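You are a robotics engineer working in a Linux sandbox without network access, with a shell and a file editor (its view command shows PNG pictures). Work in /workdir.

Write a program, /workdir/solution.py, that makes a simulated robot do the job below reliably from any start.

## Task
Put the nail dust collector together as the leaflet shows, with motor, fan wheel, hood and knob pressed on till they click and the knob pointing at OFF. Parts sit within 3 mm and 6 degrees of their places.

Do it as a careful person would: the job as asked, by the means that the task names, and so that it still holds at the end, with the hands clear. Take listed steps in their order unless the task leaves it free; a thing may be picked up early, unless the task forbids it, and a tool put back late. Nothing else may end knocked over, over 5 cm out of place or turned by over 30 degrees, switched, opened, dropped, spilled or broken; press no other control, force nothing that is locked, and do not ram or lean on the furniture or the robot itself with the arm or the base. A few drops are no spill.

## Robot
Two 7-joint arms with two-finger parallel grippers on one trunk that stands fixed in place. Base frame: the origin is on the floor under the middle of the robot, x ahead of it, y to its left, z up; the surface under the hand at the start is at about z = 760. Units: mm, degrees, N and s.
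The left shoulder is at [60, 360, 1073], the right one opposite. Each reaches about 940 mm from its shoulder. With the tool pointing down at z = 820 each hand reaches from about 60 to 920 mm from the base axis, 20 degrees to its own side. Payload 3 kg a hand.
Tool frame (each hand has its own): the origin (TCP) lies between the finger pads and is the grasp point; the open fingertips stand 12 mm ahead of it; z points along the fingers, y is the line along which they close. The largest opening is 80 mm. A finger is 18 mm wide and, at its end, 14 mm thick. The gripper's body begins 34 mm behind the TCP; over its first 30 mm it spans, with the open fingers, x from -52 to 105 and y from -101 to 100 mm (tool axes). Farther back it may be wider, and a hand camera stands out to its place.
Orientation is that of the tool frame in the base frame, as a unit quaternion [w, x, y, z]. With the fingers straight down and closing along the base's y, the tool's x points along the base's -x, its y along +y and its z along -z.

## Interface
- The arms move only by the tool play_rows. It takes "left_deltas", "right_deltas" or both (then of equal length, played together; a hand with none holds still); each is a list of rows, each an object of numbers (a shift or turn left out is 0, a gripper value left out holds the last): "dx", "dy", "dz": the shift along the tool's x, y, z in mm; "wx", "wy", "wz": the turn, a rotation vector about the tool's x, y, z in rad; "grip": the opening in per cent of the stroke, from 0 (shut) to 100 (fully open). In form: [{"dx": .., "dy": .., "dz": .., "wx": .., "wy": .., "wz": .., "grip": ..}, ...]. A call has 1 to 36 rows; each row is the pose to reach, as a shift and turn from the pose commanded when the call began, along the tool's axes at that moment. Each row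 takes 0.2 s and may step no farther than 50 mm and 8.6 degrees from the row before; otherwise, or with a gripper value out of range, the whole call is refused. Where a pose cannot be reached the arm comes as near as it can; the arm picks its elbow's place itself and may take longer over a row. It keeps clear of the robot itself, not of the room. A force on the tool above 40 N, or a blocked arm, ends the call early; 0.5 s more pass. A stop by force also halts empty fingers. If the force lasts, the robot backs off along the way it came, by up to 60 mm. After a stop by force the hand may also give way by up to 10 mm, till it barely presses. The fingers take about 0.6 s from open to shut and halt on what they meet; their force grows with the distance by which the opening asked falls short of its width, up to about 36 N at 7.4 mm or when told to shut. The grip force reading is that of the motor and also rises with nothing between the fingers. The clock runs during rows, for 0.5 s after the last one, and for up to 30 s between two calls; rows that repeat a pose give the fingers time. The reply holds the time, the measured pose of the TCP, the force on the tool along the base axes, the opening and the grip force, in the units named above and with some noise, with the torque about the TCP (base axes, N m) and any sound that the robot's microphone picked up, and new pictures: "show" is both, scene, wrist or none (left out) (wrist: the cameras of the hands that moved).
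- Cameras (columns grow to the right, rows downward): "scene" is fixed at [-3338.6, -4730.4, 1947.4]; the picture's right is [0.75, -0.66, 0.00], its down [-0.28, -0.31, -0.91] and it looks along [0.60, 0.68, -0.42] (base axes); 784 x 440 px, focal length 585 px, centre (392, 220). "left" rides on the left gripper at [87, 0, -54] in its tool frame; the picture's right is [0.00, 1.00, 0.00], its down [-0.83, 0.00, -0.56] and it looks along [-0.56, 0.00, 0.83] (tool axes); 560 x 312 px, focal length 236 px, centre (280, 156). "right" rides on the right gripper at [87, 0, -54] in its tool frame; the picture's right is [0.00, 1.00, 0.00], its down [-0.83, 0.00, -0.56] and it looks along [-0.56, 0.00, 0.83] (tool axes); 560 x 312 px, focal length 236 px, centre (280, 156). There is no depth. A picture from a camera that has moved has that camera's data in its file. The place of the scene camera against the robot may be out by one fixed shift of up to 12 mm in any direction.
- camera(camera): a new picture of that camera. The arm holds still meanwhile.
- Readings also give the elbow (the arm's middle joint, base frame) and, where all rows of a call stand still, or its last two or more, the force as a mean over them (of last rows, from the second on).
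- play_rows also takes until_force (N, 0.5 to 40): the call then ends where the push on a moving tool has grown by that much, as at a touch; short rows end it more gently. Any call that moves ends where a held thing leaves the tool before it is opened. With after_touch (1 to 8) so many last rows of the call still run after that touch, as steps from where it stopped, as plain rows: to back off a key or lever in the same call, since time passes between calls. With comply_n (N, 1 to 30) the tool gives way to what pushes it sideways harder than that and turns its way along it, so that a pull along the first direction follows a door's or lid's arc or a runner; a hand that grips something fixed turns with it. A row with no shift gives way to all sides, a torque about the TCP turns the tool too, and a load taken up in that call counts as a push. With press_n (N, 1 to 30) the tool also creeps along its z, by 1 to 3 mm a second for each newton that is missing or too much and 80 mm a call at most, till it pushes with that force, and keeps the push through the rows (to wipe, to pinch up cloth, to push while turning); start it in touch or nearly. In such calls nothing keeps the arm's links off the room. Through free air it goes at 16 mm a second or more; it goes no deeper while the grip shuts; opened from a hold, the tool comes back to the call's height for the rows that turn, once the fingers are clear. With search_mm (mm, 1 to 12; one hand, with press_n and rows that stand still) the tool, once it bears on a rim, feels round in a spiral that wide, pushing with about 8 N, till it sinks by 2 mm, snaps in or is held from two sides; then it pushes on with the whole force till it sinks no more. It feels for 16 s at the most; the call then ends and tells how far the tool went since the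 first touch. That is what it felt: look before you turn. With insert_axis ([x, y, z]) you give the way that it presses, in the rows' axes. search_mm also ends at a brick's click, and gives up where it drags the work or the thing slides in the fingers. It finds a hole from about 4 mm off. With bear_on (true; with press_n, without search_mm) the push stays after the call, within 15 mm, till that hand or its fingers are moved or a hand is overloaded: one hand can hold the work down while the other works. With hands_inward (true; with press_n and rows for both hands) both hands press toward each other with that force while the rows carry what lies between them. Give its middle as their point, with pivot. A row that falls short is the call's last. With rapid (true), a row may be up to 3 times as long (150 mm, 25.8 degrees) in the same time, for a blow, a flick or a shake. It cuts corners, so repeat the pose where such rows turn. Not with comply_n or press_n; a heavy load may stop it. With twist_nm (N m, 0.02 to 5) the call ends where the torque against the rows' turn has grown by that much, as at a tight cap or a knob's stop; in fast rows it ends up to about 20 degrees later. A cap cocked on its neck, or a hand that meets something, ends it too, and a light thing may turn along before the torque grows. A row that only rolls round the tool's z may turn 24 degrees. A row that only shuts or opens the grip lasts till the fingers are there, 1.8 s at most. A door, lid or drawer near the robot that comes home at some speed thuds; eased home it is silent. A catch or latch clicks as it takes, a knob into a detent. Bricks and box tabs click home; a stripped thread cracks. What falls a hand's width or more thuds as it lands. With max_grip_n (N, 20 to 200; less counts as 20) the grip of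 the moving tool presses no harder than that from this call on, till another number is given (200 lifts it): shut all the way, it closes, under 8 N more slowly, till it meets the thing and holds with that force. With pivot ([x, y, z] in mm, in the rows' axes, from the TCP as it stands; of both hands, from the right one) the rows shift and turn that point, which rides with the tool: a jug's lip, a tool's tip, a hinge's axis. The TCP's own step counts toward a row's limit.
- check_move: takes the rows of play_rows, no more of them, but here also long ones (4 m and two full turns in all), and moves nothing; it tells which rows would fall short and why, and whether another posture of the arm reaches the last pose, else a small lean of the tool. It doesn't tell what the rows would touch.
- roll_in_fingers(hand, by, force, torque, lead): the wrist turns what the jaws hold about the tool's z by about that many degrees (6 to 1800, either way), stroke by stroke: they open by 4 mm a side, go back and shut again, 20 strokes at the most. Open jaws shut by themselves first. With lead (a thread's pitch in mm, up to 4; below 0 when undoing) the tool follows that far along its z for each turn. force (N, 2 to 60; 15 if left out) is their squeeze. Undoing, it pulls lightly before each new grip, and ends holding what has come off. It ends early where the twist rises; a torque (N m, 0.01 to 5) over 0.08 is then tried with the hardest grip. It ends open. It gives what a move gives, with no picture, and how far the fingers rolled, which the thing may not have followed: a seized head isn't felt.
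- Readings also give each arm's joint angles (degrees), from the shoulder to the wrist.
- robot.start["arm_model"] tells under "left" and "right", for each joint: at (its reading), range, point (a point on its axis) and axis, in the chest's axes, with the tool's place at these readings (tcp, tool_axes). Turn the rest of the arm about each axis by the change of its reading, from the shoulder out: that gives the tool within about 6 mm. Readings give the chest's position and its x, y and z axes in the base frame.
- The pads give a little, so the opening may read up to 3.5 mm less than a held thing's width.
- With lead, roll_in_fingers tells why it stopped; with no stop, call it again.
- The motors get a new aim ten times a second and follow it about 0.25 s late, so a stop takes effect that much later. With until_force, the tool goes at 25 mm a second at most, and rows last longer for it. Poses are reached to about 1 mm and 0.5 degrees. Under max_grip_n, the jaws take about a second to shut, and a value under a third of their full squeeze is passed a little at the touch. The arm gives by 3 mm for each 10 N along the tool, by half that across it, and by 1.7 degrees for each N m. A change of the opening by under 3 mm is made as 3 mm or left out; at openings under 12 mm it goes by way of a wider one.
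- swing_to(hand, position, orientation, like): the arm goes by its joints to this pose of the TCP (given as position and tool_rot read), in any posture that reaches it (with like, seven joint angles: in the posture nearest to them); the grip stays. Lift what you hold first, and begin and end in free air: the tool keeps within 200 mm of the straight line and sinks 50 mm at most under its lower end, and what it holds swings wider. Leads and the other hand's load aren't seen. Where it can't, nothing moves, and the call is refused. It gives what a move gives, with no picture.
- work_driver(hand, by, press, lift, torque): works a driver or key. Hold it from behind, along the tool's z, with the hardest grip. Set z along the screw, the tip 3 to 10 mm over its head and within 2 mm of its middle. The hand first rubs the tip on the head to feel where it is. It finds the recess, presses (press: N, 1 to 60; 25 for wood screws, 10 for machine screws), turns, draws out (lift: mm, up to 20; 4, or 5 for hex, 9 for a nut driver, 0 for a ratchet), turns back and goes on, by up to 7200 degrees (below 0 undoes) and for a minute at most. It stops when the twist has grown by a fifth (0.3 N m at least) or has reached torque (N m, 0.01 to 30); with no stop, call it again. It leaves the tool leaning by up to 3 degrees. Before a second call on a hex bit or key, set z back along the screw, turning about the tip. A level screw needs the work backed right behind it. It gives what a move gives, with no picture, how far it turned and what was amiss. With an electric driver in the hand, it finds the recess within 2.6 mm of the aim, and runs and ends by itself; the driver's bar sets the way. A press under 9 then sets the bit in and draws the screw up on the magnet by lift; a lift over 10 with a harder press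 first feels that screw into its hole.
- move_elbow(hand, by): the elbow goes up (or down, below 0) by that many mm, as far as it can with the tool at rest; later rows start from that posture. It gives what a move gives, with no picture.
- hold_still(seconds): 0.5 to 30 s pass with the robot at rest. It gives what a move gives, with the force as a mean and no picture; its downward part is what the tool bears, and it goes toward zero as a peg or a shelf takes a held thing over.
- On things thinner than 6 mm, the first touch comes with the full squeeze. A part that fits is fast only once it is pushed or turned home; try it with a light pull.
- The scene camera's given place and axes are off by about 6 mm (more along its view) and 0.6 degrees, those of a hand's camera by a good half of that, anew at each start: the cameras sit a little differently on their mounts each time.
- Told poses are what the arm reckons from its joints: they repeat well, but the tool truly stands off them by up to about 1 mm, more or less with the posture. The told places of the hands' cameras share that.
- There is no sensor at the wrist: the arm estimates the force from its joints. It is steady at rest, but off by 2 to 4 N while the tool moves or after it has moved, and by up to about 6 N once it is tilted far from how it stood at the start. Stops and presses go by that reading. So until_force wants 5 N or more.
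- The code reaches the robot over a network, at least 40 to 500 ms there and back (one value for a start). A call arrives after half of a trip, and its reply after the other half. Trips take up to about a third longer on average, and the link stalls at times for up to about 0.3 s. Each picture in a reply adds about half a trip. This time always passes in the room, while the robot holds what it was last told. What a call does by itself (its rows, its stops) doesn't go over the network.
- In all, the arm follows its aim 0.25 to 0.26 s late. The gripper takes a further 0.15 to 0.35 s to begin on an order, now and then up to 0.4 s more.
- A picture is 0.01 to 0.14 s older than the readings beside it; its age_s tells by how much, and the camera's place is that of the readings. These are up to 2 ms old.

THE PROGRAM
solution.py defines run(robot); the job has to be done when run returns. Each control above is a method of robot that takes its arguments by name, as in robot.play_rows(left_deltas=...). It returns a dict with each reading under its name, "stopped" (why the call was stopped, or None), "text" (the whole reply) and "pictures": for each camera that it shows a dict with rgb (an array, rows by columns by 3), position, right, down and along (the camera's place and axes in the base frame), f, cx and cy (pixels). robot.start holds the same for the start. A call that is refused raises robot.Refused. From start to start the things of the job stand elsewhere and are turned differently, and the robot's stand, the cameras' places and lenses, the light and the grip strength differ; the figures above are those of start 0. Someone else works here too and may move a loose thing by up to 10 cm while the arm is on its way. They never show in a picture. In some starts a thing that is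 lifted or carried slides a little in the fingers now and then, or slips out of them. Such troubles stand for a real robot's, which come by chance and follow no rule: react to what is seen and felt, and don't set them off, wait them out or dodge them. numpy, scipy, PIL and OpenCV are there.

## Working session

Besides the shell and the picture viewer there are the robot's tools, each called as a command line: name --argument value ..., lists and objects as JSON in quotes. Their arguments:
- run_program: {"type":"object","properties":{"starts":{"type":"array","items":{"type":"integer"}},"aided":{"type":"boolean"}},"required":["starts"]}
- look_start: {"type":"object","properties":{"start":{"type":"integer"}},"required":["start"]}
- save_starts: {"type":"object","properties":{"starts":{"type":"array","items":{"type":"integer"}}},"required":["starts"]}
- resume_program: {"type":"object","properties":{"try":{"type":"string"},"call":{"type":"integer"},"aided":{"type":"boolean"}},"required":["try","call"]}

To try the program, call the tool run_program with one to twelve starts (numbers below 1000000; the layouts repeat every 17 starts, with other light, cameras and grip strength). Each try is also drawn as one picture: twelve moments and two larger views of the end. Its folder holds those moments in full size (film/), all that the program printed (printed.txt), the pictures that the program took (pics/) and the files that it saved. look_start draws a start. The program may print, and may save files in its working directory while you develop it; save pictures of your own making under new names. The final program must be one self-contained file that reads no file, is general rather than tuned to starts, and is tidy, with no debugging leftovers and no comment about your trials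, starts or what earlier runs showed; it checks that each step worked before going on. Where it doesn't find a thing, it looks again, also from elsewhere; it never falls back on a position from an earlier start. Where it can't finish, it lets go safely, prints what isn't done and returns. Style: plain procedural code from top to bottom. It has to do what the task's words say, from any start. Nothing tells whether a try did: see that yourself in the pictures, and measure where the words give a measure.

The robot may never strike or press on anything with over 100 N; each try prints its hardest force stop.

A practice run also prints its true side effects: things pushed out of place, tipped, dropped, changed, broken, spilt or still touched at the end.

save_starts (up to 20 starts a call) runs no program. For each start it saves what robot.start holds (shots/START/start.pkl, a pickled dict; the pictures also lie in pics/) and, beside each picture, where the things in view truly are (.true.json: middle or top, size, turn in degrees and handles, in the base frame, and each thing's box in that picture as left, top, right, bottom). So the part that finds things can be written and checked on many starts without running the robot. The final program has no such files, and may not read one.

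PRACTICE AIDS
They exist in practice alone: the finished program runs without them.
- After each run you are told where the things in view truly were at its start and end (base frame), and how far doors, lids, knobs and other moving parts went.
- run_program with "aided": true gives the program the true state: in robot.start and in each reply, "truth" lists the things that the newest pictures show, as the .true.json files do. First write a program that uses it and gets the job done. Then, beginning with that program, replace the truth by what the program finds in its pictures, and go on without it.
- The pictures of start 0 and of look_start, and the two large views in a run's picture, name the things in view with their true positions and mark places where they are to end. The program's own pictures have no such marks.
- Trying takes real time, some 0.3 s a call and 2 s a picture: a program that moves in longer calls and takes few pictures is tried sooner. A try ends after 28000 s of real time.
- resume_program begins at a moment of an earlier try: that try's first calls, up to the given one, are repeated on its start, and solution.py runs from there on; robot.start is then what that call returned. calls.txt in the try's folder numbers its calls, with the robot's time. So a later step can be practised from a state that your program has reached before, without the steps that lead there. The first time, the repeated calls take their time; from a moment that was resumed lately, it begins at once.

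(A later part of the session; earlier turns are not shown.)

```bash
cd /workdir && cat src/f_find.py src/g_plan.py
```

```text
# ---------------------------------------------------------------- finding things

def kind_of(name):
    return name.split()[0]


def place_of(name):
    return state["poses"][name][:3, 3]


def best_of(fits):
    return max(fits, key=lambda each: each[0])


def nearer_hand(place):
    return min(HANDS, key=lambda hand: np.linalg.norm(place - state["shoulder"][hand]))


def view(hand, place, height, roll=0.0, lean=0.0, ahead=0.0):
    """Takes a picture of a place from over it, or from as near to that as the hand can get."""
    work_with(hand)
    attitude = turn(y=-lean) @ turn(z=roll * SIDE[hand]) @ FINGERS_DOWN
    outward = turn(z=azimuth(hand, place))
    tool = in_free_air(hand, at_height(shift(*place) @ outward @ shift(x=ahead) @ attitude, height))
    aside = apply(inverse(outward), place - tool[:3, 3])[1]
    travel(hand, tool @ turn(z=-np.clip(aside / 2, -45, 45)))
    keep_elbow_up(hand)
    set_opening(hand, STROKE)
    return take_picture(hand)


def views(hand, place, height, rolls=(35, -65)):
    """Takes pictures of a place from several sides, beginning with the nearest."""
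    now = SIDE[hand] * wrist_roll(hand, tool_pose(hand)) - 45
    return [view(hand, place, height, roll) for roll in sorted(rolls, reverse=bool(now > np.mean(rolls)))]


def overview(hand, direction):
    """Takes a picture from high up, in a direction from the shoulder that counts toward the arm's own side."""
    return view(hand, state["shoulder"][hand] + 390 * turn(z=direction * SIDE[hand])[:3, 0], OVERVIEW_HEIGHT + 60)


def sight(name, pictures, centre, radius, least=0.45):
    """Notes where the pictures show a thing; tells whether they do."""
    others = [pose for other, pose in state["poses"].items() if other != name and kind_of(other) == kind_of(name)]
    found = [(score, pose) for score, pose in search(kind_of(name), pictures, centre, radius)
             if score > least and all(distance(pose, other) > 40 for other in others)]
    for picture in pictures:
        picture["maps"].clear()
    if found:
        state["poses"][name] = max(found, key=lambda each: each[0] - np.hypot(*(each[1][:2, 3] - centre[:2])) / 2000)[1]
    return bool(found)


def wider_views(name):
    """Yields pictures and their place: from above where a thing last was, from above the other things, then all round."""
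    places = [pose[:3, 3] for other, pose in state["poses"].items() if other != "leaflet"]
    if name in state["poses"]:
        places.sort(key=lambda place: np.linalg.norm(place - place_of(name)))
    for index, place in enumerate(places):
        if all(np.hypot(*(place - other)[:2]) > 120 for other in places[:index]):
            yield views(nearer_hand(place), place, OVERVIEW_HEIGHT, (-150, -60, 35, 110)), place
    for hand in HANDS:
        pictures = [overview(hand, direction) for direction in (-35, 5, 45)]
        yield pictures, pictures[1]["tool"][:3, 3]


def look_around(name):
    if not any(sight(name, pictures, place, 500) for pictures, place in wider_views(name)):
        raise RuntimeError(f"the {name} is nowhere to be seen")


def calibrate(hand, place):
    """Finds how this hand's camera sits and how high the desk is; gives the pictures that it took."""
    for ahead in (0, 80):
        pictures = [view(hand, place, height, roll, lean, ahead - back) for height, roll, lean, back in CALIBRATION_VIEWS]
        solution = solve_mount(pictures, place)
        if solution:
            state["mount"][hand], state["desk"] = solution
            return pictures
    raise RuntimeError(f"the {hand} camera shows too little of the desk")


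def map_desk(pictures):
    """Notes where the desk and its boards are free of everything but the parts."""
    grid = level_grid(place_of("housing"), 600, state["desk"] + BOARD, 2.0)
    gaps = clearance(grid + 4 * UP, None)
    state["map"] = {"grid": grid, "near": gaps < 70}
    for colour, under in (("ground", gaps < 10), ("bare board", clearance(grid + UP, "guard") < 10)):
        member, seen = zip(*(from_above(picture, colour_map(picture, colour), grid) for picture in pictures))
        state["map"][colour] = under | (sum(map(np.multiply, member, seen)) > 0.5 * sum(seen))


def survey():
    """Calibrates both cameras and notes roughly where everything is."""
    pictures = [overview(hand, -8) for hand in HANDS]
    for name in ("wheel", "hood"):
        if not sight(name, pictures, np.array([600.0, 0.0, state["desk"]]), 850, least=0.25):
            look_around(name)
    pictures += calibrate("right", place_of("hood")) + calibrate("left", 0.3 * place_of("hood") + 0.7 * place_of("wheel"))
    pictures = [prepare(picture) for picture in pictures]
    middle = (place_of("hood") + place_of("wheel")) / 2
    for name in ("housing", *SEATS):
        centre, radius = (place_of(name), 180) if name in state["poses"] else (middle, 550)
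        if not sight(name, pictures, centre, radius):
            look_around(name)
    pictures.append(view("left", 0.7 * place_of("guard") + 0.3 * place_of("housing"), OVERVIEW_HEIGHT, 45))
    map_desk(pictures)
    if not sight("leaflet", pictures[-1:], place_of("guard"), 300, least=0.3):
        sight("leaflet", pictures, place_of("guard"), 300, least=0.3)


def settled(kind, pictures, pose):
    """The best fit near a pose, trying several leans; a lean too slight to measure is taken as level."""
    slack = np.array(RESTING_SLACK[kind], float)
    leans = [(0, 0), (1, 0), (-1, 0), (0, 1), (0, -1)] if slack[3] > 1 else [(0, 0)]
    score, pose = best_of(match(kind, pictures, pose @ turn(*1.3 * slack[3:5] * lean), slack) for lean in leans)
    if np.radians(tilt_of(pose)) * SHAPES[kind][-1]["half"].max() < 1.5:
        level = shift(*apply(pose, 15 * UP) - 15 * UP) @ turn(z=yaw_of(pose))
        score, pose = match(kind, pictures, level, (2, 2, 2, 0.001, 0.001, 3))
    return score, pose


def in_well(points):
    return footprint_distance(apply(inverse(state["poses"]["housing"]), points), WELL[:2], 0) < 0


def plausible(name, poses):
    """From 0 to 1, how well a thing could lie at each pose: neither inside another one nor where something else stands."""
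    base, grid = SHAPES[kind_of(name)][-1], state["map"]["grid"]
    core = apply_each(poses, np.array([*itertools.product((-0.5, 0, 0.5), (-0.5, 0, 0.5), (0.7,))]) * [*base["half"], base["high"]])
    gaps = np.minimum(clearance(core, name), core[..., 2] - state["desk"] - in_well(core) * WELL_FLOOR[kind_of(name)])
    ground = sample(state["map"]["ground"].astype(np.float32), (core - grid[0, 0])[..., :2] / 2.0)
    return ramp(gaps.min(1), -5, -1) * ramp(np.maximum(ground, in_well(core)).mean(1), 0.05, 0.3)


def supported(name, pose):
    """From 0 to 1, whether a part at that pose rests on something."""
    rims = rim_points(name, pose)
    gaps = np.minimum(clearance(rims, name), rims[:, 2] - state["desk"] - np.where(in_well(rims), SEATS[name][2] + 10, BOARD))
    return ramp(gaps.min(), 12, 4)


def tumbled(name, pictures, centre):
    """Scored poses of a part that may lie anyhow: random poses, set where its colour shows, climb toward a full match."""
    kind, chance = kind_of(name), np.random.default_rng(0)
    main = PAINT[kind][0]
    middle = shift(z=(main["low"] + main["high"]) / 2)
    masked, places = [dict(picture, free=picture["free"].copy()) for picture in pictures], [centre[None]]
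    for picture in masked:
        for other in state["poses"].keys() & SEATS.keys() - {name}:
            for shape in SHAPES[kind_of(other)]:
                cover(picture, picture["free"], apply(state["poses"][other], shape["rings"].reshape(-1, 3)), 4)
        pixels = np.argwhere(colour_map(picture, main["colour"]) * picture["free"] > 0.6)[:, ::-1]
        if len(pixels):
            places.append(onto_plane(picture, chance.choice(pixels, 9000), state["desk"] + chance.uniform(10, 100, (9000, 1))))
    places = np.concatenate(places)
    places = chance.choice(places[np.hypot(*(places - centre).T[:2]) < 300], 1500)

    def varied(poses, spread, swing):
        steps = np.tile(np.eye(4), (10 * len(poses), 1, 1))
        steps[:, :3, :3] = Rotation.from_rotvec(chance.normal(0, swing, (len(steps), 3)), degrees=True).as_matrix()
        steps[:, :3, 3] = chance.normal(0, spread, (len(steps), 3))
        steps[::10] = np.eye(4)
        return np.repeat(poses @ middle, 10, 0) @ steps @ inverse(middle)

    def gains(poses, strictness):
        shown, coloured = np.sum([painted_area(kind, picture, poses) for picture in masked], 0)
        return (coloured - strictness * shown) * plausible(name, poses)

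    poses = np.array([shift(*place) @ inverse(middle) for place in places])
    poses = varied(poses, np.r_[main["half"], 15] / 2, 120 if kind in ROLLERS else (25, 25, 120))
    scores = np.concatenate([gains(batch, 0.1) for batch in np.split(poses, 15)])
    for spread, count in zip(np.geomspace(8, 0.7, 30), np.geomspace(150, 12, 30).astype(int)):
        options = varied(poses[spread_out(poses @ middle, scores, count)], spread, 2 * spread)
        scores = gains(options, 0.35).reshape(-1, 10)
        poses, scores = options[10 * np.arange(len(scores)) + scores.argmax(1)], scores.max(1)
    flips = [turn(), turn(x=180)] if kind in ROLLERS else [turn()]
    return [match(kind, pictures, pose @ middle @ flip @ inverse(middle), (6, 6, 6, 8, 8, 8)) for pose in poses for flip in flips]


def spread_out(poses, scores, count):
    """The indices of the best poses, with no more than half of them at one place."""
    best = np.argsort(-scores)[:1000]
    crowd = np.tril(np.linalg.norm(poses[best, None, :3, 3] - poses[best, :3, 3], axis=-1) < 30).sum(1)
    return best[crowd <= count / 2][:count]


def track_housing(pictures):
    """Notes the housing's pose, where it was or elsewhere; tells whether the pictures show it."""
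    before = state["poses"]["housing"]
    pose, edges = fit_pose(state["shapes"]["housing"], pictures, before, (5, 5, 0.3, 0.001, 0.001, 3))
    if edges.max() < (0.35 if distance(pose, before) < 1.5 else 0.5):
        return sight("housing", pictures, before[:3, 3], 260)
    state["poses"]["housing"] = pose
    return True


def measure_housing(hand):
    for _ in range(3):
        before = place_of("housing")
        if not track_housing(views(hand, before, 230)):
            look_around("housing")
        elif np.linalg.norm(place_of("housing") - before) < 45:
            return


def in_seat(name, pose):
    """Tells whether a part sits in its place at that pose; one that clicks may still stand proud of it."""
    seat = min(seat_poses(name), key=lambda each: angle_between(each, pose))
    proud = ENTRY_HEIGHT[name] - SEATS[name][2] - 1 if name in PRESS_HEIGHT else 2.8
    askew = angle_between(pose, seat) if SYMMETRY[kind_of(name)] else tilt_of(pose)
    return np.hypot(*(pose - seat)[:2, 3]) < 2.8 and abs(pose[2, 3] - seat[2, 3]) < proud and askew < 5


def ranked(name, fits):
    """Sorts scored poses, the best first. One in the part's seat counts more, as the seat hides some of its edges."""
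    weighed = [(score * plausible(name, pose[None])[0] * supported(name, pose) * (1.5 if in_seat(name, pose) else 1), pose)
               for score, pose in fits]
    return sorted(weighed, key=lambda each: -each[0])


def sightings(name, pictures, place):
    """Scored poses of a part that may stand on the desk, lie about its seat or have toppled, the best first."""
    kind, seat = kind_of(name), seat_poses(name)[0]
    about_seat = [match(kind, pictures, seat @ shift(x, y, 3), RESTING_SLACK[kind])
                  for x, y in itertools.product(range(-36, 37, 18), range(-28, 29, 14))]
    return ranked(name, search(kind, pictures, place, 400) + about_seat + tumbled(name, pictures, place))


def look_closely(hand, name, guess, anyhow):
    """Scored poses at which close views of a place show a part, the best first."""
    kind, place = kind_of(name), guess[:3, 3]
    pictures = views(hand, place, TRAVEL_HEIGHT if stands_free(guess) else 190)
    if not stands_free(guess) and distance(guess, state["poses"]["housing"]) < 150 and not track_housing(pictures):
        measure_housing(hand)
    pictures = [with_housing(picture) for picture in pictures]
    upright = ranked(name, search(kind, pictures, place, 240))
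    fits = ranked(name, [settled(kind, pictures, pose) for _, pose in [(0, guess), *upright[:1]]])
    if anyhow or fits[0][0] < 0.5:
        pictures += [with_housing(picture) for picture in views(hand, place, 190, (110, -160))]
        fits += sightings(name, pictures, place)[:4]
        fits = ranked(name, [settled(kind, pictures, pose) for _, pose in fits])
    return fits


def measure(hand, name):
    """Measures a part's pose from close by; where it is gone, follows the leads in ever wider views."""
    leads, tried, wider = [(1.0, state["poses"][name])], [], wider_views(name)
    while len(tried) < 10:
        leads = [(score, pose) for score, pose in leads if score > 0.2 and all(distance(pose, other) > 25 for other in tried)]
        if not leads:
            pictures, place = next(wider, (None, None))
            if not pictures:
                break
            leads = sightings(name, [with_housing(picture) for picture in pictures], place)
            continue
        guess = best_of(leads)[1]
        fits = look_closely(nearer_hand(guess[:3, 3]) if tried else hand, name, guess, state["fallen"])
        score, pose = fits[0]
        if score > 0.4 and np.hypot(*(pose - guess)[:2, 3]) < 45:
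            state["poses"][name], state["fallen"] = pose, False
            return
        leads += fits
        tried.append(guess)
    raise RuntimeError(f"the {name} is nowhere to be seen")


# ---------------------------------------------------------------- choosing grips

def clearance(points, but):
    """How far points stay from the things on the desk, all but one."""
    gaps = np.full(points.shape[:-1], 99.0)
    for name, pose in state["poses"].items():
        if name == but:
            continue
        local = apply(inverse(pose), points)
        for shape in state["shapes"][kind_of(name)]:
            near = ((np.abs(local[..., 0] - shape["at"][0]) < shape["half"][0] + 70)
                    & (np.abs(local[..., 1] - shape["at"][1]) < shape["half"][1] + 70))
            at = local[near]
            gap = np.max([footprint_distance(at[:, :2] - shape["at"], shape["half"], shape["radius"]),
                          at[:, 2] - shape["high"], shape["low"] - at[:, 2]], 0)
            if name == "housing" and shape["high"] <= WELL[2]:
                gap = np.maximum(gap, -footprint_distance(at, np.where(at[:, 2:] < LEDGE[2], LEDGE[:2], WELL[:2]), 0))
            gaps[near] = np.minimum(gaps[near], gap)
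    return gaps


def rim_points(name, pose):
    return apply(pose, np.concatenate([shape["rings"].reshape(-1, 3) for shape in SHAPES[kind_of(name)]]))


def lowest_point(name, pose):
    return rim_points(name, pose)[:, 2].min()


def reach_costs(hand, tools, allowance=0.0):
    """How awkward each tool pose is for the arm; infinite where it can't get there."""
    reach, roll = stretch(hand, tools), np.abs(wrist_roll(hand, tools))
    costs = (3 * ramp(reach, MAX_STRETCH - 25, MAX_STRETCH) + 2 * ramp(reach, MIN_STRETCH + 50, MIN_STRETCH)
             + 4 * ramp(wrist_bend(hand, tools), 32, 18) + (roll / 130) ** 4)
    beyond = np.max([reach - MAX_STRETCH + 4, MIN_STRETCH - reach, roll - MAX_ROLL], 0)
    return np.where(beyond > allowance, np.inf, costs)


def pose_costs(hand, tools, opening, name, allowance=0.0):
    """Adds to the cost of reaching how near fingers, hand and wrist come to other things, and to poses that were blocked."""
    costs = reach_costs(hand, tools, allowance)
    able = tools[np.isfinite(costs)]
    finger = np.concatenate(FINGER_BLOCKS) + [0, opening / 2, 0]
    fingers = apply_each(able, np.concatenate([finger * [x, y, 1] for x in (1, -1) for y in (1, -1)]))
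    body, wrist = apply_each(able, HAND_BODY), wrist_place(hand, able)
    bulge = wrist + 85 * unit(np.cross(UP, wrist - state["shoulder"][hand]))
    arm = np.stack([wrist, bulge, *(able[:, :3, 3] - back * able[:, :3, 2] for back in (150, 200, 250))], 1)
    finger_gap = np.minimum(clearance(fingers, name), fingers[..., 2] - state["desk"]).min(1)
    desk_gap = (np.minimum(body[..., 2].min(1), arm[..., 2].min(1) - 70) - state["desk"] - BOARD) / 2.5
    body_gap = np.min([clearance(body, name).min(1), clearance(arm, name).min(1) - 50, desk_gap], 0)
    blocked = sum((np.abs(able - tool) < [0.15, 0.15, 0.15, 5]).all((1, 2)) for tool in state["blocked"])
    tight = np.maximum(1.5 - finger_gap, 0) ** 2 + np.maximum(10 - body_gap, 0) / 5 + np.maximum(4 - body_gap, 0) ** 2
    costs[np.isfinite(costs)] += np.where(np.minimum(finger_gap + 1.5, body_gap) < -allowance, np.inf, tight) + 3 * blocked
    return costs


def grip_choices(style):
    """Tool poses on a part in its own frame, and what each costs for leaning, being shallow or being off its middle."""
    grips, costs = [], []
    for spin, lean, offset, up, tip in itertools.product(*(style[key] for key in ("spins", "leans", "offsets", "raises", "tips"))):
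        clear = np.abs(np.sin(np.radians([lean, tip]))) @ [9, min(style["open"] / 2, 16) + 12]
        grips.append(shift(*style["at"]) @ turn(z=spin) @ shift(offset, 0, up + clear)
                     @ turn(y=lean) @ turn(x=tip) @ shift(z=TIP) @ FINGERS_DOWN)
        costs.append((lean / 10) ** 2 + (offset / 20) ** 2 + up / 5 + (tip / 4) ** 2)
    return np.array(grips), np.array(costs)


def seat_poses(name, gap=0.0):
    """The poses in which a part is in its place, or that far over it."""
    yaws = range(0, 360, SYMMETRY[kind_of(name)] or 15)
    return np.array([state["poses"]["housing"] @ shift(*SEATS[name] + gap * UP) @ turn(z=yaw) for yaw in yaws])


def free_spots(name):
    """Poses at which a part could be laid down with room around it; one that can roll stays on a board if there is room."""
    kind, base, known = kind_of(name), SHAPES[kind_of(name)][-1], state["map"]
    free = known["near"] & (clearance(known["grid"] + 4 * UP, name) > 2)
    spots = []
    for ground, margin in (("bare board", 14), ("bare board", 5), ("ground", 25)) if kind in ROLLERS else (("ground", 8),):
        for yaw in range(0, SYMMETRY[kind] or 360, 15):
            footprint = footprint_distance(apply(turn(z=-yaw), level_grid((0, 0), 100, 0.0, 2.0)), base["half"], base["radius"]) < margin
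            share = cv2.filter2D((free & known[ground]).astype(np.float32), -1, footprint / footprint.sum())
            spots += [shift(*place) @ turn(z=yaw) for place in known["grid"][::7, ::7][share[::7, ::7] > 0.99]]
        if spots:
            return np.array(spots)
    raise RuntimeError(f"there is no room to lay the {name} down")


def plan_move(name):
    """The cheapest way to get a part to its seat, straight or by way of a free spot for a new grip.

    Gives its cost and the first move: hand, grip, the grip's style, and the spot or None.
    """
    style = GRIPS[kind_of(name)]
    grips, grip_costs = grip_choices(style)
    taking = {hand: pose_costs(hand, state["poses"][name] @ grips, style["open"], name) + grip_costs
              + 0.5 * (hand != state["working"]) for hand in HANDS}
    seating = {hand: pose_costs(hand, seat_poses(name, style["gap"])[:, None] @ grips, style["release"], name).min(0)
               + grip_costs / 2 for hand in HANDS}
    onward = {hand: seating[hand] + grip_costs + REGRIP_COST for hand in HANDS}
    endings = [(hand, None, seating[hand]) for hand in HANDS]
    if min((taking[hand] + seating[hand]).min() for hand in HANDS) > np.min([*taking.values()]) + np.min([*onward.values()]):
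        def cheapest_at_spots(costs):
            few = {hand: np.argsort(costs[hand])[:60] for hand in HANDS}
            return np.min([reach_costs(hand, spots[:, None] @ grips[few[hand]]) + costs[hand][few[hand]] for hand in HANDS], (0, 2))

        spots = free_spots(name)
        crowding = 2 * ramp(clearance(spots[:, :3, 3] + 50 * UP, name), 70, 20)
        for spot in spots[np.argsort(cheapest_at_spots(taking) + cheapest_at_spots(onward) + crowding)[:200:4]]:
            there = {hand: pose_costs(hand, spot @ grips, style["open"], name) for hand in HANDS}
            rest = np.min([there[hand] + onward[hand] for hand in HANDS])
            endings += [(hand, spot, there[hand] + rest) for hand in HANDS]
    hand, spot, ending = min(endings, key=lambda each: (taking[each[0]] + each[2]).min())
    costs = taking[hand] + ending
    return {"cost": costs.min(), "hand": hand, "grip": grips[costs.argmin()], "style": style, "spot": spot}


def righting_plans(name):
    """Ways to take a toppled round part and to lay it down as nearly upright as the hand allows."""
    pose, spots = state["poses"][name], free_spots(name)
    spots = spots[np.argsort(-clearance(spots[:, :3, 3] + 15 * UP, name), kind="stable")[:480]]
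    ends = [spot @ turn(y=tilt) @ shift(z=-10) for spot in spots[::1 if len(spots) < 100 else 5] for tilt in LAYING_COSTS]
    ends = np.array([shift(z=state["desk"] + BOARD - lowest_point(name, end)) @ end for end in ends])
    end_costs = np.resize([*LAYING_COSTS.values()], len(ends))
    rolled = inverse(pose) @ shift(*pose[:3, 3]) @ turn(z=bearing(pose[:3, 2])) @ turn(y=tilt_of(pose))
    ends = ends @ inverse(rolled)
    for (width, frames, past), hand in itertools.product(ROLLERS[name], HANDS):
        def costs_of(tools):
            return pose_costs(hand, tools, width + 9, name) + (tilt_of(tools @ FINGERS_DOWN) / 28) ** 3 + 20 * tools[:, 2, 1] ** 2

        style = {"open": width + 9, "width": width, "release": width + 9}
        grips = np.array([rolled @ frame @ turn(y=lean) @ turn(z=skew) @ shift(z=TIP - past) @ FINGERS_DOWN
                          for frame, lean, skew in itertools.product(frames, range(0, 360, 4), SKEWS)])
        taking = costs_of(pose @ grips) + np.resize(np.abs(SKEWS) / 2.5, len(grips))
        for index in np.argsort(taking)[:80]:
            costs = taking[index] + costs_of(ends @ grips[index]) + end_costs
            yield {"cost": costs.min(), "hand": hand, "grip": grips[index], "style": style, "spot": ends[costs.argmin()]}


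def order_filters():
    """Gives each filter the pocket that suits it, and tells their order: the one with the harder pocket first."""
    names = ["filter 1", "filter 2"]
    options = []
    for poses in itertools.permutations([state["poses"][name] for name in names]):
        state["poses"].update(zip(names, poses))
        options.append((-sum(min(plan_move(name)["cost"], 40) for name in names), poses))
    state["poses"].update(zip(names, best_of(options)[1]))
    hand = nearer_hand(place_of(names[0]))
    return sorted(names, key=lambda name: -np.linalg.norm(seat_poses(name)[0, :3, 3] - state["shoulder"][hand]))
```

```bash
cd /workdir && cat src/h_task.py; cat dev/mk.sh dev/drop.py dev/sub.py dev/mksit.sh; ls dev
```

```text
# ---------------------------------------------------------------- handling the parts

def part_pose(hand):
    return tool_pose(hand) @ state["held"]["pose"]


def tool_for(pose):
    """The tool pose that puts the held part there."""
    return pose @ inverse(state["held"]["pose"])


def still_held(hand):
    """Tells whether a part is in the fingers; if it has left them, notes where to look for it."""
    held = state["held"]
    if held and abs(reading(hand, "width") - held["style"]["width"]) > min(held["style"]["width"] / 2, 8):
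        state["poses"][held["name"]] = part_pose(hand)
        state.update(held=None, fallen=True)
        set_opening(hand, held["style"]["open"])
    return bool(state["held"])


def let_go(hand):
    held = state["held"]
    state["poses"][held["name"]] = part_pose(hand)
    state["held"] = None
    set_opening(hand, max(held["style"]["release"], reading(hand, "width") + 3.2))
    move(hand, shift(z=22) @ tool_pose(hand), step=8)
    rise(hand)


def pick_up(name, plan):
    """Takes a part as planned, after a last look that it is still there; tells whether it is in the hand."""
    hand, style, pose = plan["hand"], plan["style"], state["poses"][name]
    tool = pose @ plan["grip"]
    hover = shift(*26 * unit(UP - tool[2, 1] * tool[:3, 1])) @ tool
    work_with(hand)
    set_opening(hand, max(style["open"], 50 * stands_free(pose)))
    if approach(hand, hover):
        picture = with_housing(take_picture(hand))
        seen, edges = fit_pose(SHAPES[kind_of(name)], [picture], pose, (3, 3, 0.01, 0.001, 0.001, 3), shift(*pose[:3, 3]))
        if stands_free(pose) and (edges[0] < 0.35 or distance(seen, pose) > 3):
            return False
        set_opening(hand, style["open"])
        move(hand, tool, step=4, until_force=7)
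    if distance(tool_pose(hand), tool) > 2.5:
        state["blocked"].append(tool)
        rise(hand)
        return False
    grasp(hand)
    miss = apply(inverse(tool_pose(hand)) @ tool, TIP * UP) - TIP * UP
    state["held"] = {"name": name, "style": style, "pose": shift(miss[0], 0, miss[2]) @ inverse(plan["grip"])}
    still_held(hand)
    move(hand, shift(z=26) @ tool, step=10)
    return still_held(hand)


def held_pose(kind, picture, before):
    """Where the picture shows the held part, which may have slid down, swung, or lined up with the pads."""
    tool = picture["tool"]
    pads, askew = tool @ shift(z=TIP - 4), np.degrees(np.arcsin(before[1, 2]))
    loose = abs(askew) > 2
    fits = []
    for slide, swing, evened in itertools.product((0, 4, 8, 12), (0, 8, -8, 18, -18), (0, 0.5, 1) if loose else (0,)):
        guess = shift(z=-slide) @ nudged(tool @ before, (0, 0, 0, -evened * askew, swing, 0), pads)
        slack = (0.4, 1.5 if loose else 0.3, 2, 2 if loose else 0.05, 4 if swing else 0.15, 1 if SYMMETRY[kind] else 0.01)
        pose, edges = fit_pose(SHAPES[kind], [picture], guess, slack, pads)
        shown = min(edge_count(kind, picture, pose) / edge_count(kind, picture, tool @ before), 1)
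        fits.append((edges[0] * shown - 0.006 * slide - 0.15 * bool(swing), pose))
    pose = best_of(fits)[1]
    if kind == "knob":
        turned = yaw_of(inverse(pose) @ squared_to_mark(picture, pose))
        pose = pose @ turn(z=turned * ramp(abs(turned), 0, 4))
    return inverse(tool) @ pose


def look_at_held(hand):
    """Takes a picture and notes how the part sits in the fingers; gives the picture with the part masked."""
    held, picture = state["held"], take_picture(hand)
    held["pose"] = held_pose(kind_of(held["name"]), picture, held["pose"])
    return without_held(picture)


def carry_over(hand, goals, lift):
    """Brings the held part over the handiest of these poses; gives that one, or None if it didn't get there."""
    name = state["held"]["name"]
    costs = pose_costs(hand, tool_for(goals), state["held"]["style"]["release"], name, allowance=5)
    costs += [0.5 * (angle_between(goal, part_pose(hand)) > 8) for goal in goals]
    goal = goals[costs.argmin()]
    if not np.isfinite(costs.min()):
        return None
    hang = max(tool_for(pose)[2, 3] - lowest_point(name, pose) for pose in (goal, part_pose(hand)))
    height = max(shape["high"] for shape in state["shapes"]["housing"]) + 14 + hang
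    arrived = travel(hand, shift(z=lift) @ tool_for(goal), max(height, 115))
    return goal if still_held(hand) and arrived else None


def set_down(hand, spot):
    """Lays the held part down there, or where the hand is if it can't get there."""
    name = state["held"]["name"]
    if carry_over(hand, spot[None], 28) is not None:
        look_at_held(hand)
        move(hand, shift(z=14) @ tool_for(spot), step=8)
    if still_held(hand):
        way = state["desk"] - 2 - lowest_point(name, part_pose(hand))
        move(hand, shift(z=way) @ tool_pose(hand), step=2, until_force=6)
    if still_held(hand):
        let_go(hand)


def line_up(hand, name):
    """Holds the part over its seat as one picture shows both; gives the pose to lower it to, or None."""
    gap, looked_past = state["held"]["style"]["gap"], False
    for _ in range(6):
        goal = carry_over(hand, seat_poses(name, gap), LINE_UP_HEIGHT - SEATS[name][2] - gap)
        if goal is None:
            return None
        before = state["poses"]["housing"]
        if track_housing([look_at_held(hand)]) or looked_past:
            goal = state["poses"]["housing"] @ inverse(before) @ goal
            if np.hypot(*(goal - part_pose(hand))[:2, 3]) < 1.5 and angle_between(goal, part_pose(hand)) < 2:
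                return goal
        else:
            move(hand, in_free_air(hand, shift(*before[:3, :3] @ [0, 70, 20]) @ tool_pose(hand)))
            looked_past = still_held(hand) and track_housing([without_held(take_picture(hand))])
            if not looked_past:
                return None
    return None


def push(hand, home):
    """Presses down step by step, giving way sideways, till it clicks or won't go; then eases off.

    The full force is kept for the last millimetres before the tool's home pose, so that nothing shoots in.
    """
    start, idle, commanded = tool_pose(hand), reading(hand, "wrist_force"), np.zeros(3)
    for _ in range(20):
        load = reading(hand, "wrist_force") - idle
        missing = (PRESS_FORCE if (tool_pose(hand) - home)[2, 3] < 5 else GUIDE_FORCE) - np.linalg.norm(load)
        if state["clicked"] or missing < 1.5:
            break
        step = np.r_[np.clip(0.15 * load[:2], -1, 1), -np.clip(missing / 3.5, 0.7, 3)]
        commanded += step
        if nudge(hand, step)["stopped"]:
            return
    nudge(hand, (tool_pose(hand) - start)[:3, 3] - commanded)


def lower_into_seat(hand, name, goal, feel):
    """Lowers the held part till it bears; tells whether it went all the way in."""
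    tool, gap = tool_for(goal), state["held"]["style"]["gap"]
    entry = shift(z=place_of("housing")[2] + ENTRY_HEIGHT[name] + 4 - goal[2, 3]) @ tool
    if move(hand, entry, step=5, until_force=7):
        touch_up(hand, entry)
        move(hand, shift(z=0 if gap else -2) @ tool, step=2, until_force=6)
    if not still_held(hand) or (tool_pose(hand) - entry)[2, 3] > 8:
        return False
    if feel and (tool_pose(hand) - tool)[2, 3] > 3:
        play(hand, [{"dz": 0.0}] * 4, press_n=10, search_mm=3, insert_axis=(-tool[2, :3]).tolist())
    if name in ("motor", "wheel", "knob"):
        push(hand, tool)
    return still_held(hand) and (state["clicked"] or (tool_pose(hand) - tool)[2, 3] < 3)


def handiest(name, tools, own_costs):
    """Chooses the hand and the pose for touching a part with shut fingers, and gets that hand ready."""
    costs = {hand: pose_costs(hand, tools, 0, name) + own_costs + 3 * (hand != state["working"]) for hand in HANDS}
    hand = min(HANDS, key=lambda each: costs[each].min())
    if np.isinf(costs[hand].min()):
        raise RuntimeError(f"the {name} is out of reach")
    work_with(hand)
    set_opening(hand, 0)
    return hand, tools[costs[hand].argmin()]


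def drag_clear(name):
    """Sets shut fingertips on a part that leaves no room for a grip, and draws it toward more room."""
    base = SHAPES[kind_of(name)][-1]
    middle = apply(state["poses"][name], base["high"] * UP)
    ways = np.array([turn(z=angle)[:3, 0] for angle in range(0, 360, 15)])
    way = ways[clearance(middle + 25 * ways, name).argmax()]
    top = np.r_[middle[:2], rim_points(name, state["poses"][name])[:, 2].max() + TIP]
    tools = np.array([shift(*top + ahead * way) @ turn(z=yaw) @ FINGERS_DOWN for ahead in (0, 5, 10) for yaw in range(0, 360, 10)])
    hand, tool = handiest(name, tools, 0.3 * np.linalg.norm(tools[:, :3, 3] - top, axis=1))
    if approach(hand, shift(z=6) @ tool) and not move(hand, shift(z=-15) @ tool, step=2, until_force=6):
        here = tool_pose(hand)
        play(hand, [row_to(here, shift(*max(length, 0) * way) @ here) for length in np.linspace(-14, 28, 36)], press_n=9)
    rise(hand)
    state.update(fallen=True, blocked=[])


def move_part(name):
    """Picks a part up and puts it in its seat, or lays it down for a better grip."""
    plan = plan_move(name)
    if name in ROLLERS and plan["cost"] > REGRIP_COST:
        plan = min([plan, *righting_plans(name)], key=lambda each: each["cost"])
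    if np.isinf(plan["cost"]) or len(state["blocked"]) > 2:
        drag_clear(name)
        return
    hand = plan["hand"]
    if not pick_up(name, plan):
        return
    for attempt in range(4 if plan["spot"] is None else 0):
        goal = line_up(hand, name)
        if goal is not None and lower_into_seat(hand, name, goal, feel=attempt > 0):
            let_go(hand)
            state["poses"][name] = shift(z=-plan["style"]["gap"]) @ goal
        if goal is None or not still_held(hand):
            break
    if still_held(hand):
        set_down(hand, state["poses"][name] if plan["spot"] is None else plan["spot"])
        if plan["spot"] is None:
            measure_housing(hand)


def press_home(name):
    """Presses on a part's middle with shut fingertips till it clicks."""
    grips, grip_costs = grip_choices(PLAIN_GRIP | {"at": (0, 0, PRESS_HEIGHT[name]), "open": 0})
    seat = seat_poses(name)[0]
    hand, tool = handiest(name, seat @ grips, grip_costs)
    if approach(hand, shift(z=14 + place_of(name)[2] - seat[2, 3]) @ tool):
        move(hand, shift(z=-3) @ tool, step=2, until_force=6)
        push(hand, tool)
    rise(hand)


def note_fitted(name):
    """From now on the part counts as a piece of the housing."""
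    del state["poses"][name]
    x, y, z = SEATS[name]
    for shape in SHAPES[kind_of(name)]:
        if shape["high"] + z > WELL[2]:
            piece = block("any", shape["half"], shape["radius"], max(shape["low"] + z, BODY["high"]), shape["high"] + z,
                          at=shape["at"] + (x, y), kind="screen")
            state["shapes"]["housing"] = [piece] + state["shapes"]["housing"]


def looking_hand(name):
    """The hand that has just handled a part, or else the one that will take it."""
    if not stands_free(state["poses"][name]):
        return state["working"]
    plan = plan_move(name)
    return plan["hand"] if np.isfinite(plan["cost"]) else nearer_hand(place_of(name))


def install(name):
    """Looks and acts in turn till a part has clicked home or, if it has no catch, is seen in its place."""
    state.update(clicked=False, blocked=[])
    presses = 0
    for _ in range(14):
        measure(looking_hand(name), name)
        if in_seat(name, state["poses"][name]) and name not in PRESS_HEIGHT:
            return
        if not in_seat(name, state["poses"][name]) or presses == 2:
            move_part(name)
            presses = 0
        if in_seat(name, state["poses"][name]) and name in PRESS_HEIGHT and not state["clicked"]:
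            press_home(name)
            presses += 1
        if state["clicked"]:
            return
    raise RuntimeError(f"the {name} won't go into its place")


def run(robot):
    chest, chest_axes = np.array(robot.start["chest position"]), np.array(robot.start["chest axes"])
    state.update(robot=robot, readings=dict(robot.start), desk=NOMINAL_DESK, mount={}, balance={}, poses={},
                 shapes=dict(SHAPES), held=None, clicked=False, fallen=False, blocked=[], working="right",
                 shoulder={hand: chest + robot.start["arm_model"][hand]["point"][0] @ chest_axes for hand in HANDS})
    to_do = list(SEATS)
    try:
        survey()
        while to_do:
            if to_do[:2] == ["filter 1", "filter 2"]:
                to_do[:2] = order_filters()
            install(to_do[0])
            note_fitted(to_do[0])
            print(f"Fitted the {to_do.pop(0)}.")
    except (RuntimeError, robot.Refused) as trouble:
        print(f"Stopped: {trouble}. Not fitted: {', '.join(to_do)}.")
        if still_held(state["working"]):
            set_down(state["working"], state["poses"][state["held"]["name"]])
    park(state["working"])
#!/bin/sh
# mk.sh [saved state file]: builds solution.py with the development hooks
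cd /workdir; cat src/*.py > solution.py
if [ -n "$1" ]; then python3 -c "
import sys,pickle
d=pickle.load(open('$1','rb')); d['state'].pop('shapes',None); print('import pickle; _SAVED = pickle.loads(%r)'%pickle.dumps(d)); print('resume at call',d['call'],file=sys.stderr)" >> solution.py; fi
cat dev/hooks.py >> solution.py; python3 -m py_compile solution.py
# ---- dev: lets parts fall during the carry, to practise the recovery
_DROP = {'left': None, 'rng': None}
_carry = carry_over; _play = play
def carry_over(hand, goals, lift):
    k = kind_of(state['held']['name'])
    if _DROP['rng'] is None: _DROP['rng'] = np.random.default_rng(int(abs(state['mount']['left'][0]) * 1e5) + _SEED)
    if _DROPS.get(k, 0) > 0 and lift != 28 and distance(goals[0], part_pose(hand)) > 90:
        _DROPS[k] -= 1; _DROP['left'] = _DROP['rng'].uniform(0.3, 1.0) ** 2; _DROP['calls'] = 0
    try: return _carry(hand, goals, lift)
    finally: _DROP['left'] = None
def play(hand, rows, **options):
    if _DROP['left'] is not None and np.hypot(*(tool_pose(hand)[:3, :3] @ [rows[-1].get(k, 0) for k in ('dx', 'dy', 'dz')])[:2]) > 30:
        n = int(_DROP['left'] * len(rows)); _DROP['left'] = None; g = min(100., 100 * (float(reading(hand, 'width')) + 14) / 80)
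        rows = [dict(r, grip=g) if i >= n - 1 else r for i, r in enumerate(rows[:n + 1])]
        _play(hand, rows, **options); r = _play(hand, [{'grip': 0.0}] * 2); _log('DROP t=%s p' % r['clock'], r[hand + '_position']); return dict(r, stopped='dev')
    return _play(hand, rows, **options)
def sub(f,a,b):
    f='/workdir/src/'+[x for x in __import__('os').listdir('/workdir/src') if x.startswith(f)][0] if len(f)==1 else f
    s=open(f).read(); assert s.count(a)==1,(f,a,s.count(a)); open(f,'w').write(s.replace(a,b))
def cut(f,a,b,new):
    f='/workdir/src/'+[x for x in __import__('os').listdir('/workdir/src') if x.startswith(f)][0] if len(f)==1 else f
    s=open(f).read(); assert s.count(a)==1,(f,a,s.count(a)); i=s.index(a); j=s.index(b,i+1) if b else len(s); open(f,'w').write(s[:i]+new+s[j:])
#!/bin/sh
# mksit.sh sitfile call part
cd /workdir; python3 -c "
import pickle; s=pickle.load(open('$1','rb')); s['fallen']=True; s['held']=None; pickle.dump({'state':s,'call':$2,'done':[]},open('out/resume.pk','wb'))"; sh dev/mk.sh out/resume.pk; echo "_STOP_AFTER='$3'" >> solution.py
ba.py
col.py
devlib.py
drop.py
e1.py
e2.py
e3.py
e4.py
e5.py
e6.py
e7.py
e8.py
hooks.py
lg.sh
lib0.py
lib1.py
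lib2.py
meas.py
mk.sh
mksit.sh
mont.py
off.py
ov.py
pm.py
pr.sh
scene.py
shape.py
sm.sh
st12.py
sub.py
survey.py
t10.py
t11.py
t12.py
t13.py
t14.py
t20.py
t21.py
t22.py
t23.py
t24.py
t25.py
t26.py
t27.py
t28.py
t29.py
t30.py
t31.py
t32.py
t33.py
t34.py
t35.py
t36.py
t37.py
t38.py
t39.py
t40.py
t41.py
t42.py
t43.py
t44.py
t5.py
t6.py
t7.py
t8.py
t9.py
tr.py
truths.py
```

```bash
cd /workdir && cat dev/hooks.py dev/off.py dev/t39.py dev/t40.py dev/t37.py dev/t34.py dev/sm.sh; ls; ls runs 2>/dev/null | tail -30
```

```text
# ======== development hooks
import pickle, json, time, functools, traceback
np.set_printoptions(suppress=True, precision=2, linewidth=220)
_LOG = open('log.txt', 'w'); _N = [0, 0]; _TR = {}; _DEPTH = [0]
_NM = {'housing': ('dust collector h', (21.5, 0, 38)), 'motor': ('fan motor', (0, 0, 17)), 'wheel': ('fan wheel', (0, 0, 10.5)), 'guard': ('fan guard', (0, 0, 7.5)), 'filter': ('filter', (0, 0, 11)), 'hood': ('grille', (0, 0, 17.5)), 'knob': ('speed', (0, 0, 8.2)), 'leaflet': ('dust collector l', (-210, 0, 132.5))}
def _show(P): return np.r_[P[:3, 3], lean_of(P if P[2, 2] > 0 else P @ FINGERS_DOWN), yaw_of(P if P[2, 2] > 0 else P @ FINGERS_DOWN)].round(1).tolist()
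def _fmt(x):
    if isinstance(x, np.ndarray): return str(_show(x)) if x.shape == (4, 4) else (str(x.round(2).tolist()) if x.size < 10 else f'<{x.shape}>')
    if isinstance(x, dict): return f"pic{x['n']}" if 'n' in x and 'rgb' in x else '{' + ', '.join(f'{k}:{_fmt(v)}' for k, v in x.items() if k != 'style') + '}' if len(x) < 8 and 'rings' not in x else '{..}'
    if isinstance(x, (list, tuple)): return '(' + ', '.join(map(_fmt, x)) + ')' if len(x) < 8 else f'<{len(x)}>'
    if isinstance(x, float): return '%.2f' % x
    return str(x)
def _log(*a): print('  ' * _DEPTH[0] + ' '.join(_fmt(x) for x in a), file=_LOG, flush=True)
def _err(name, pose):
    kind = kind_of(name); c = apply(pose, _NM[kind][1]); ts = [t for t in _TR.get('all', []) if t['name'].startswith(_NM[kind][0])]
    if not ts: return None
    t = min(ts, key=lambda t: np.linalg.norm(c - t['centre'])); per = SYMMETRY[kind] or 1e-3
    return np.r_[c - t['centre'], (yaw_of(pose) - t['yaw'] + per / 2) % per - per / 2].round(1)
class _Robot:
    def __init__(self, robot): self.r = robot; self.start = robot.start; self.Refused = robot.Refused
    def __getattr__(self, what):
        def call(**kw):
            _N[0] += 1
            r = getattr(self.r, what)(**kw)
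            if r.get('truth'):
                names = {t['name'] for t in r['truth']}
                _TR['all'] = [t for t in _TR.get('all', []) if t['name'] not in names] + r['truth']
            if what != 'camera':
                h = kw.get('hand') or ('left' if 'left_deltas' in kw else 'right'); rows = kw.get(h + '_deltas', [])
                _log(f"#{_N[0]} t={r['clock']} {what[:5]} {h[0]} n={len(rows)}", *(f'{k}={v}' for k, v in kw.items() if 'deltas' not in k), 'p', r[h + '_position'], 'F', r[h + '_wrist_force'], 'w', r[h + '_width'],
                     *(['HEARD', r.get('heard'), r['text'].split('heard')[1][:40].replace('\n', '|')] if 'heard' in r['text'] else []), *(['STOP', r['stopped']] if r['stopped'] else []),
                     *[l for l in r['text'].split('\n') if ('short' in l or 'slid' in l or 'sank' in l) and 'stopped' not in l])
            return r
        return call
def _wrap(name, after=None):
    f = globals()[name]
    def g(*a, **k):
        _log('>', name, *a, *(f'{x}={_fmt(y)}' for x, y in k.items())); _DEPTH[0] += 1; t = time.process_time()
        try: r = f(*a, **k)
        finally: _DEPTH[0] -= 1
        _log('<', name, r, *(after(r, *a) if after else ()), '%.1fs' % (time.process_time() - t)); return r
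    globals()[name] = g
_take = take_picture
def _state(): return {k: v for k, v in state.items() if k not in ('robot', 'readings')}
def take_picture(hand):
    p = _take(hand); _N[1] += 1; p['n'] = _N[1]
    q = {k: p[k] for k in ('hand', 'told', 'told_f', 'centre', 'tool', 'opening', 'n')}; q['rgb'] = p['rgb'].astype(np.uint8); q['state'] = {k: v for k, v in _state().items() if k != 'map'}; q['truth'] = _TR.get('all')
    pickle.dump(q, open('p%03d.pkl' % _N[1], 'wb')); _log(f'#{_N[0]} pic{_N[1]}', hand, p['tool'], 'q', reading(hand, 'joint angles').round()); return p
_fit = fit_pose; _QUIET = [0]
def fit_pose(blocks, pictures, guess, slack, axes=None):
    r = _fit(blocks, pictures, guess, slack, axes)
    if not _QUIET[0]: _log('fit', pictures, 'moved', np.r_[r[0][:3, 3] - guess[:3, 3], rotation_vector(r[0] @ inverse(guess))].round(1), r[1])
    return r
_match = match
def match(*a, **k):
    _QUIET[0] += 1
    try: return _match(*a, **k)
    finally: _QUIET[0] -= 1
def _pose_note(name): return (state['poses'][name], 'ERR', _err(name, state['poses'][name])) if name in state['poses'] else ()
_held_pose = held_pose
def held_pose(*a, **k):
    _QUIET[0] += 1
    try: r = _held_pose(*a, **k)
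    finally: _QUIET[0] -= 1
    _log('held moved', np.r_[r[:3, 3] - a[2][:3, 3], rotation_vector(r @ inverse(a[2]))].round(1)); return r
def _held_note(hand): return ('ERR', _err(state['held']['name'], part_pose(hand))) if state['held'] else ()
_AFTER = {'sight': lambda r, n, *a: _pose_note(n), 'measure': lambda r, h, n: _pose_note(n), 'look_at_held': lambda r, h: _held_note(h),
          'calibrate': lambda r, h, *a: (state['mount'].get(h), state['desk']), 'line_up': lambda r, h, *a: _pose_note('housing'),
          'lower_into_seat': lambda r, h, *a: (inverse(state['poses']['housing']) @ part_pose(h),) if state['held'] else ()}
for _n in ('sight look_around calibrate measure settled free_spots plan_move pick_up look_at_held set_down line_up push lower_into_seat press_home is_seated let_go move_part look_closely track_housing measure_housing order_filters drag_clear').split():
    if _n in globals(): _wrap(_n, _AFTER.get(_n))
_install = install; _DONE = []
def install(name):
    if '_SAVED' in globals() and name in _SAVED['done']:
        state['poses'][name] = np.eye(4); _DONE.append(name); return
    pickle.dump({'state': _state(), 'call': _N[0], 'done': list(_DONE)}, open('before_%s.pk' % name.replace(' ', ''), 'wb'))
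    _log('=====', name, 'after call', _N[0]); _install(name); _DONE.append(name)
    if globals().get('_STOP_AFTER') == name: raise RuntimeError('dev stop')
_order = order_filters
def order_filters():
    if '_SAVED' in globals() and any(n.startswith('filter') for n in _SAVED['done']):
        return sorted(['filter 1', 'filter 2'], key=lambda n: n not in _SAVED['done'])
    return _order()
_survey = survey
def survey():
    if '_SAVED' not in globals():
        _survey(); pickle.dump({k: v for k, v in state['map'].items() if k != 'grid'} | {'grid': state['map']['grid'].astype(np.float32)}, open('map.pk', 'wb')); return
    state.update({k: v for k, v in _SAVED['state'].items() if k != 'shapes'}); _N[0] = _SAVED['call']
    state['readings'].update(state['robot'].hold_still(seconds=0.5))
_run = run
def run(robot):
    try: _run(_Robot(robot))
    except Exception: _log(traceback.format_exc()); print(traceback.format_exc()[-600:])
    print('calls', _N, 'cpu %.0f' % time.process_time())
import glob,pickle,json,sys,time,os
for _f in sorted(glob.glob('/workdir/src/*.py')): exec(compile(open(_f).read(),_f,'exec'))
np.set_printoptions(suppress=True,precision=2,linewidth=200)
def reset(desk=760.):
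    state.clear(); state.update(desk=desk,mount={},balance={},held=None,poses={},boards={},blocked=[],fallen=False,shapes=dict(SHAPES),working='left',shoulder={h:np.array([60,360.*SIDE[h],1073]) for h in HANDS})
def load(f,n=None):
    if n is not None: f=f'/workdir/runs/{f}/p{n:03d}.pkl'
    p=pickle.load(open(f,'rb')); p['rgb']=p['rgb'].astype(np.float32)
    if 'state' in p:
        state.update(p['state']); k=len(state['shapes']['housing'])-5; state['shapes']=dict(SHAPES,housing=[b for b in state['shapes']['housing'] if b['high']>77]+SHAPES['housing'])
        if isinstance(state['held'],tuple): state['held']=dict(name=state['held'][0],pose=state['held'][1])
    return prepare(p)
def lean_and_yaw(P): return lean_of(P),yaw_of(P)
def show(P): return np.r_[P[:3,3],lean_of(P),yaw_of(P)].round(1)
exec(open('/workdir/dev/ov.py').read())
reset()
# saves situations (state with found pose) for planning tests
exec(open('/workdir/dev/t37.py').read().split("if __name__=='__main__':\n  for a")[0])
name=sys.argv[1]
for a in sys.argv[2:]:
    run,n=a.split(':'); P,q=test(name,run.replace('_','_start'),range(int(n),int(n)+4)); state['poses'][name]=q; state['blocked']=[]
    pickle.dump({k:v for k,v in state.items() if k!='shapes'},open('out/sit_%s_%s.pk'%(name,run),'wb'))
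exec(open('/workdir/dev/off.py').read())
def tell(p): return 'cost %.1f %s grip %s spot %s'%(p['cost'],p['hand'],show(p['grip']@FINGERS_DOWN),None if p['spot'] is None else show(p['spot']))
def sit(f):
    state.update(pickle.load(open(f,'rb'))); state['shapes']=dict(SHAPES); return f.split('_')[1]
if __name__=='__main__':
  for f in sys.argv[1:]:
    name=sit(f); q=state['poses'][name]; t=time.time()
    print(f,'at',show(inverse(state['poses']['housing'])@q),'tilt %.0f'%tilt_of(q)); p=plan_move(name); print('  ',tell(p),'%.1fs'%(time.time()-t))
    if name in ROLLERS and p['cost']>10:
        p=min(righting_plans(name),key=lambda e:e['cost']); print('  ',tell(p),'w',p['style']['width'],'\n    take',show(q@p['grip']@FINGERS_DOWN),'put',show(p['spot']@p['grip']@FINGERS_DOWN),'end tilt %.0f'%tilt_of(p['spot']),'%.1fs'%(time.time()-t))
exec(open('/workdir/dev/t27.py').read().split("if __name__=='__main__':\n    run")[0])
def test(name,run,ns):
    P=[load(run,n) for n in ns]
    if os.path.exists('runs/'+run+'/map.pk'): state['map']=pickle.load(open('runs/'+run+'/map.pk','rb'))
    else: make_map(run); P=[load(run,n) for n in ns]
    state['held']=None; P=[with_housing(p) for p in P]; t=time.time(); k=kind_of(name)
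    A=sightings(name,P,P[0]['tool'][:3,3]); F=ranked(name,[settled(k,P,f[1]) for f in A[:4]]); s,q=F[0]
    o=[f for f in F+A if distance(f[1],q)>8 or (q[:3,2]@f[1][:3,2])<.9]
    print(run,ns[0],'%.2f'%s,'tilt %.0f'%tilt_of(q),err(k,q,P[-1]['truth']).round(1),'next %.2f tilt %.0f d %.0f'%(best_of(o)[0],tilt_of(best_of(o)[1]),distance(best_of(o)[1],q)),'%.0fs'%(time.time()-t),flush=True); return P,q
if __name__=='__main__':
  for a in sys.argv[2:]:
    run,n=a.split(':'); test(sys.argv[1],run.replace('_','_start'),range(int(n),int(n)+4))
exec(open('/workdir/dev/t10.py').read().split("if __name")[0])
import re
for d in sorted(glob.glob('runs/%s*'%sys.argv[1])):
    t=open(d+'/log.txt').read(); t=t[t.index('===== '+(sys.argv[2] if len(sys.argv)>2 else '')):]; H=None; print(d[5:]); n=0
    for l in t.split('\n'):
        m=re.search(r'#(\d+) pic(\d+)',l)
        if m: n=int(m[2]); c=m[1]
        if l.startswith('====='): print(' ',l)
        if 'DROP' in l or 'left the tool' in l: print('   DROP at',apply(inverse(H),eval(re.search(r'p (\(.*?\))',l)[1])).round())
        if '< look_closely' in l or l.startswith('< measure '):
            H=pickle.load(open(d+'/p%03d.pkl'%n,'rb'))['state']['poses']['housing']; v=eval(re.search(r'(\[.*?\])',l)[1]); at=apply(inverse(H),v[:3]).round()
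            if 'look_c' in l: last='   #%s pic%d %s %s lean %s'%(c,n,l.split()[2][2:6],at,v[3:5]); print(last)
            else: print('      ->',l[l.index('ERR'):])
        if l.startswith('  > pick_up'): print('     ',l[14:150].replace('.0,',',').replace('-0,','0,'))
        if l.startswith('  < pick_up False'): print('      pick failed')
        if 'passed its limit' in l: print('      LIMIT',l.strip()[:50],re.search(r'limit at (\d+)',l)[1])
#!/bin/sh
for d in runs/$1_*; do echo "${d#runs/}:" $(grep -E "=====|< pick_up|< set_down|< press_home|< lower_into|< measure_housing|< line_up None|< look_closely|left the tool|DROP|passed its limit|look_around" $d/log.txt | awk '{if($1=="=====")printf "| %s:",$2; else if(/DROP/) printf " DROP"; else if(/left the tool/) printf " SLIP"; else if(/limit/) printf " LIMIT"; else if($2=="look_closely") printf " %s",substr($3,4,3); else if($3=="True") printf " %s",substr($2,1,1); else if($2=="press_home") printf " P"; else printf " %s!",substr($2,1,5)}'); done
__pycache__
dev
out
pics
runs
shots
solution.py
src
src_v1
src_v2
src_v3
src_v4
start0
020_start9
021_start120
021_start121
021_start122
021_start123
021_start125
021_start126
021_start129
021_start130
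022_start0
022_start11
022_start15
022_start16
022_start2
022_start6
022_start7
022_start9
023_start11
024_start9
025_start9
026_start9
027_start0
027_start11
027_start15
027_start16
027_start2
027_start6
027_start7
027_start9
028_start9
```

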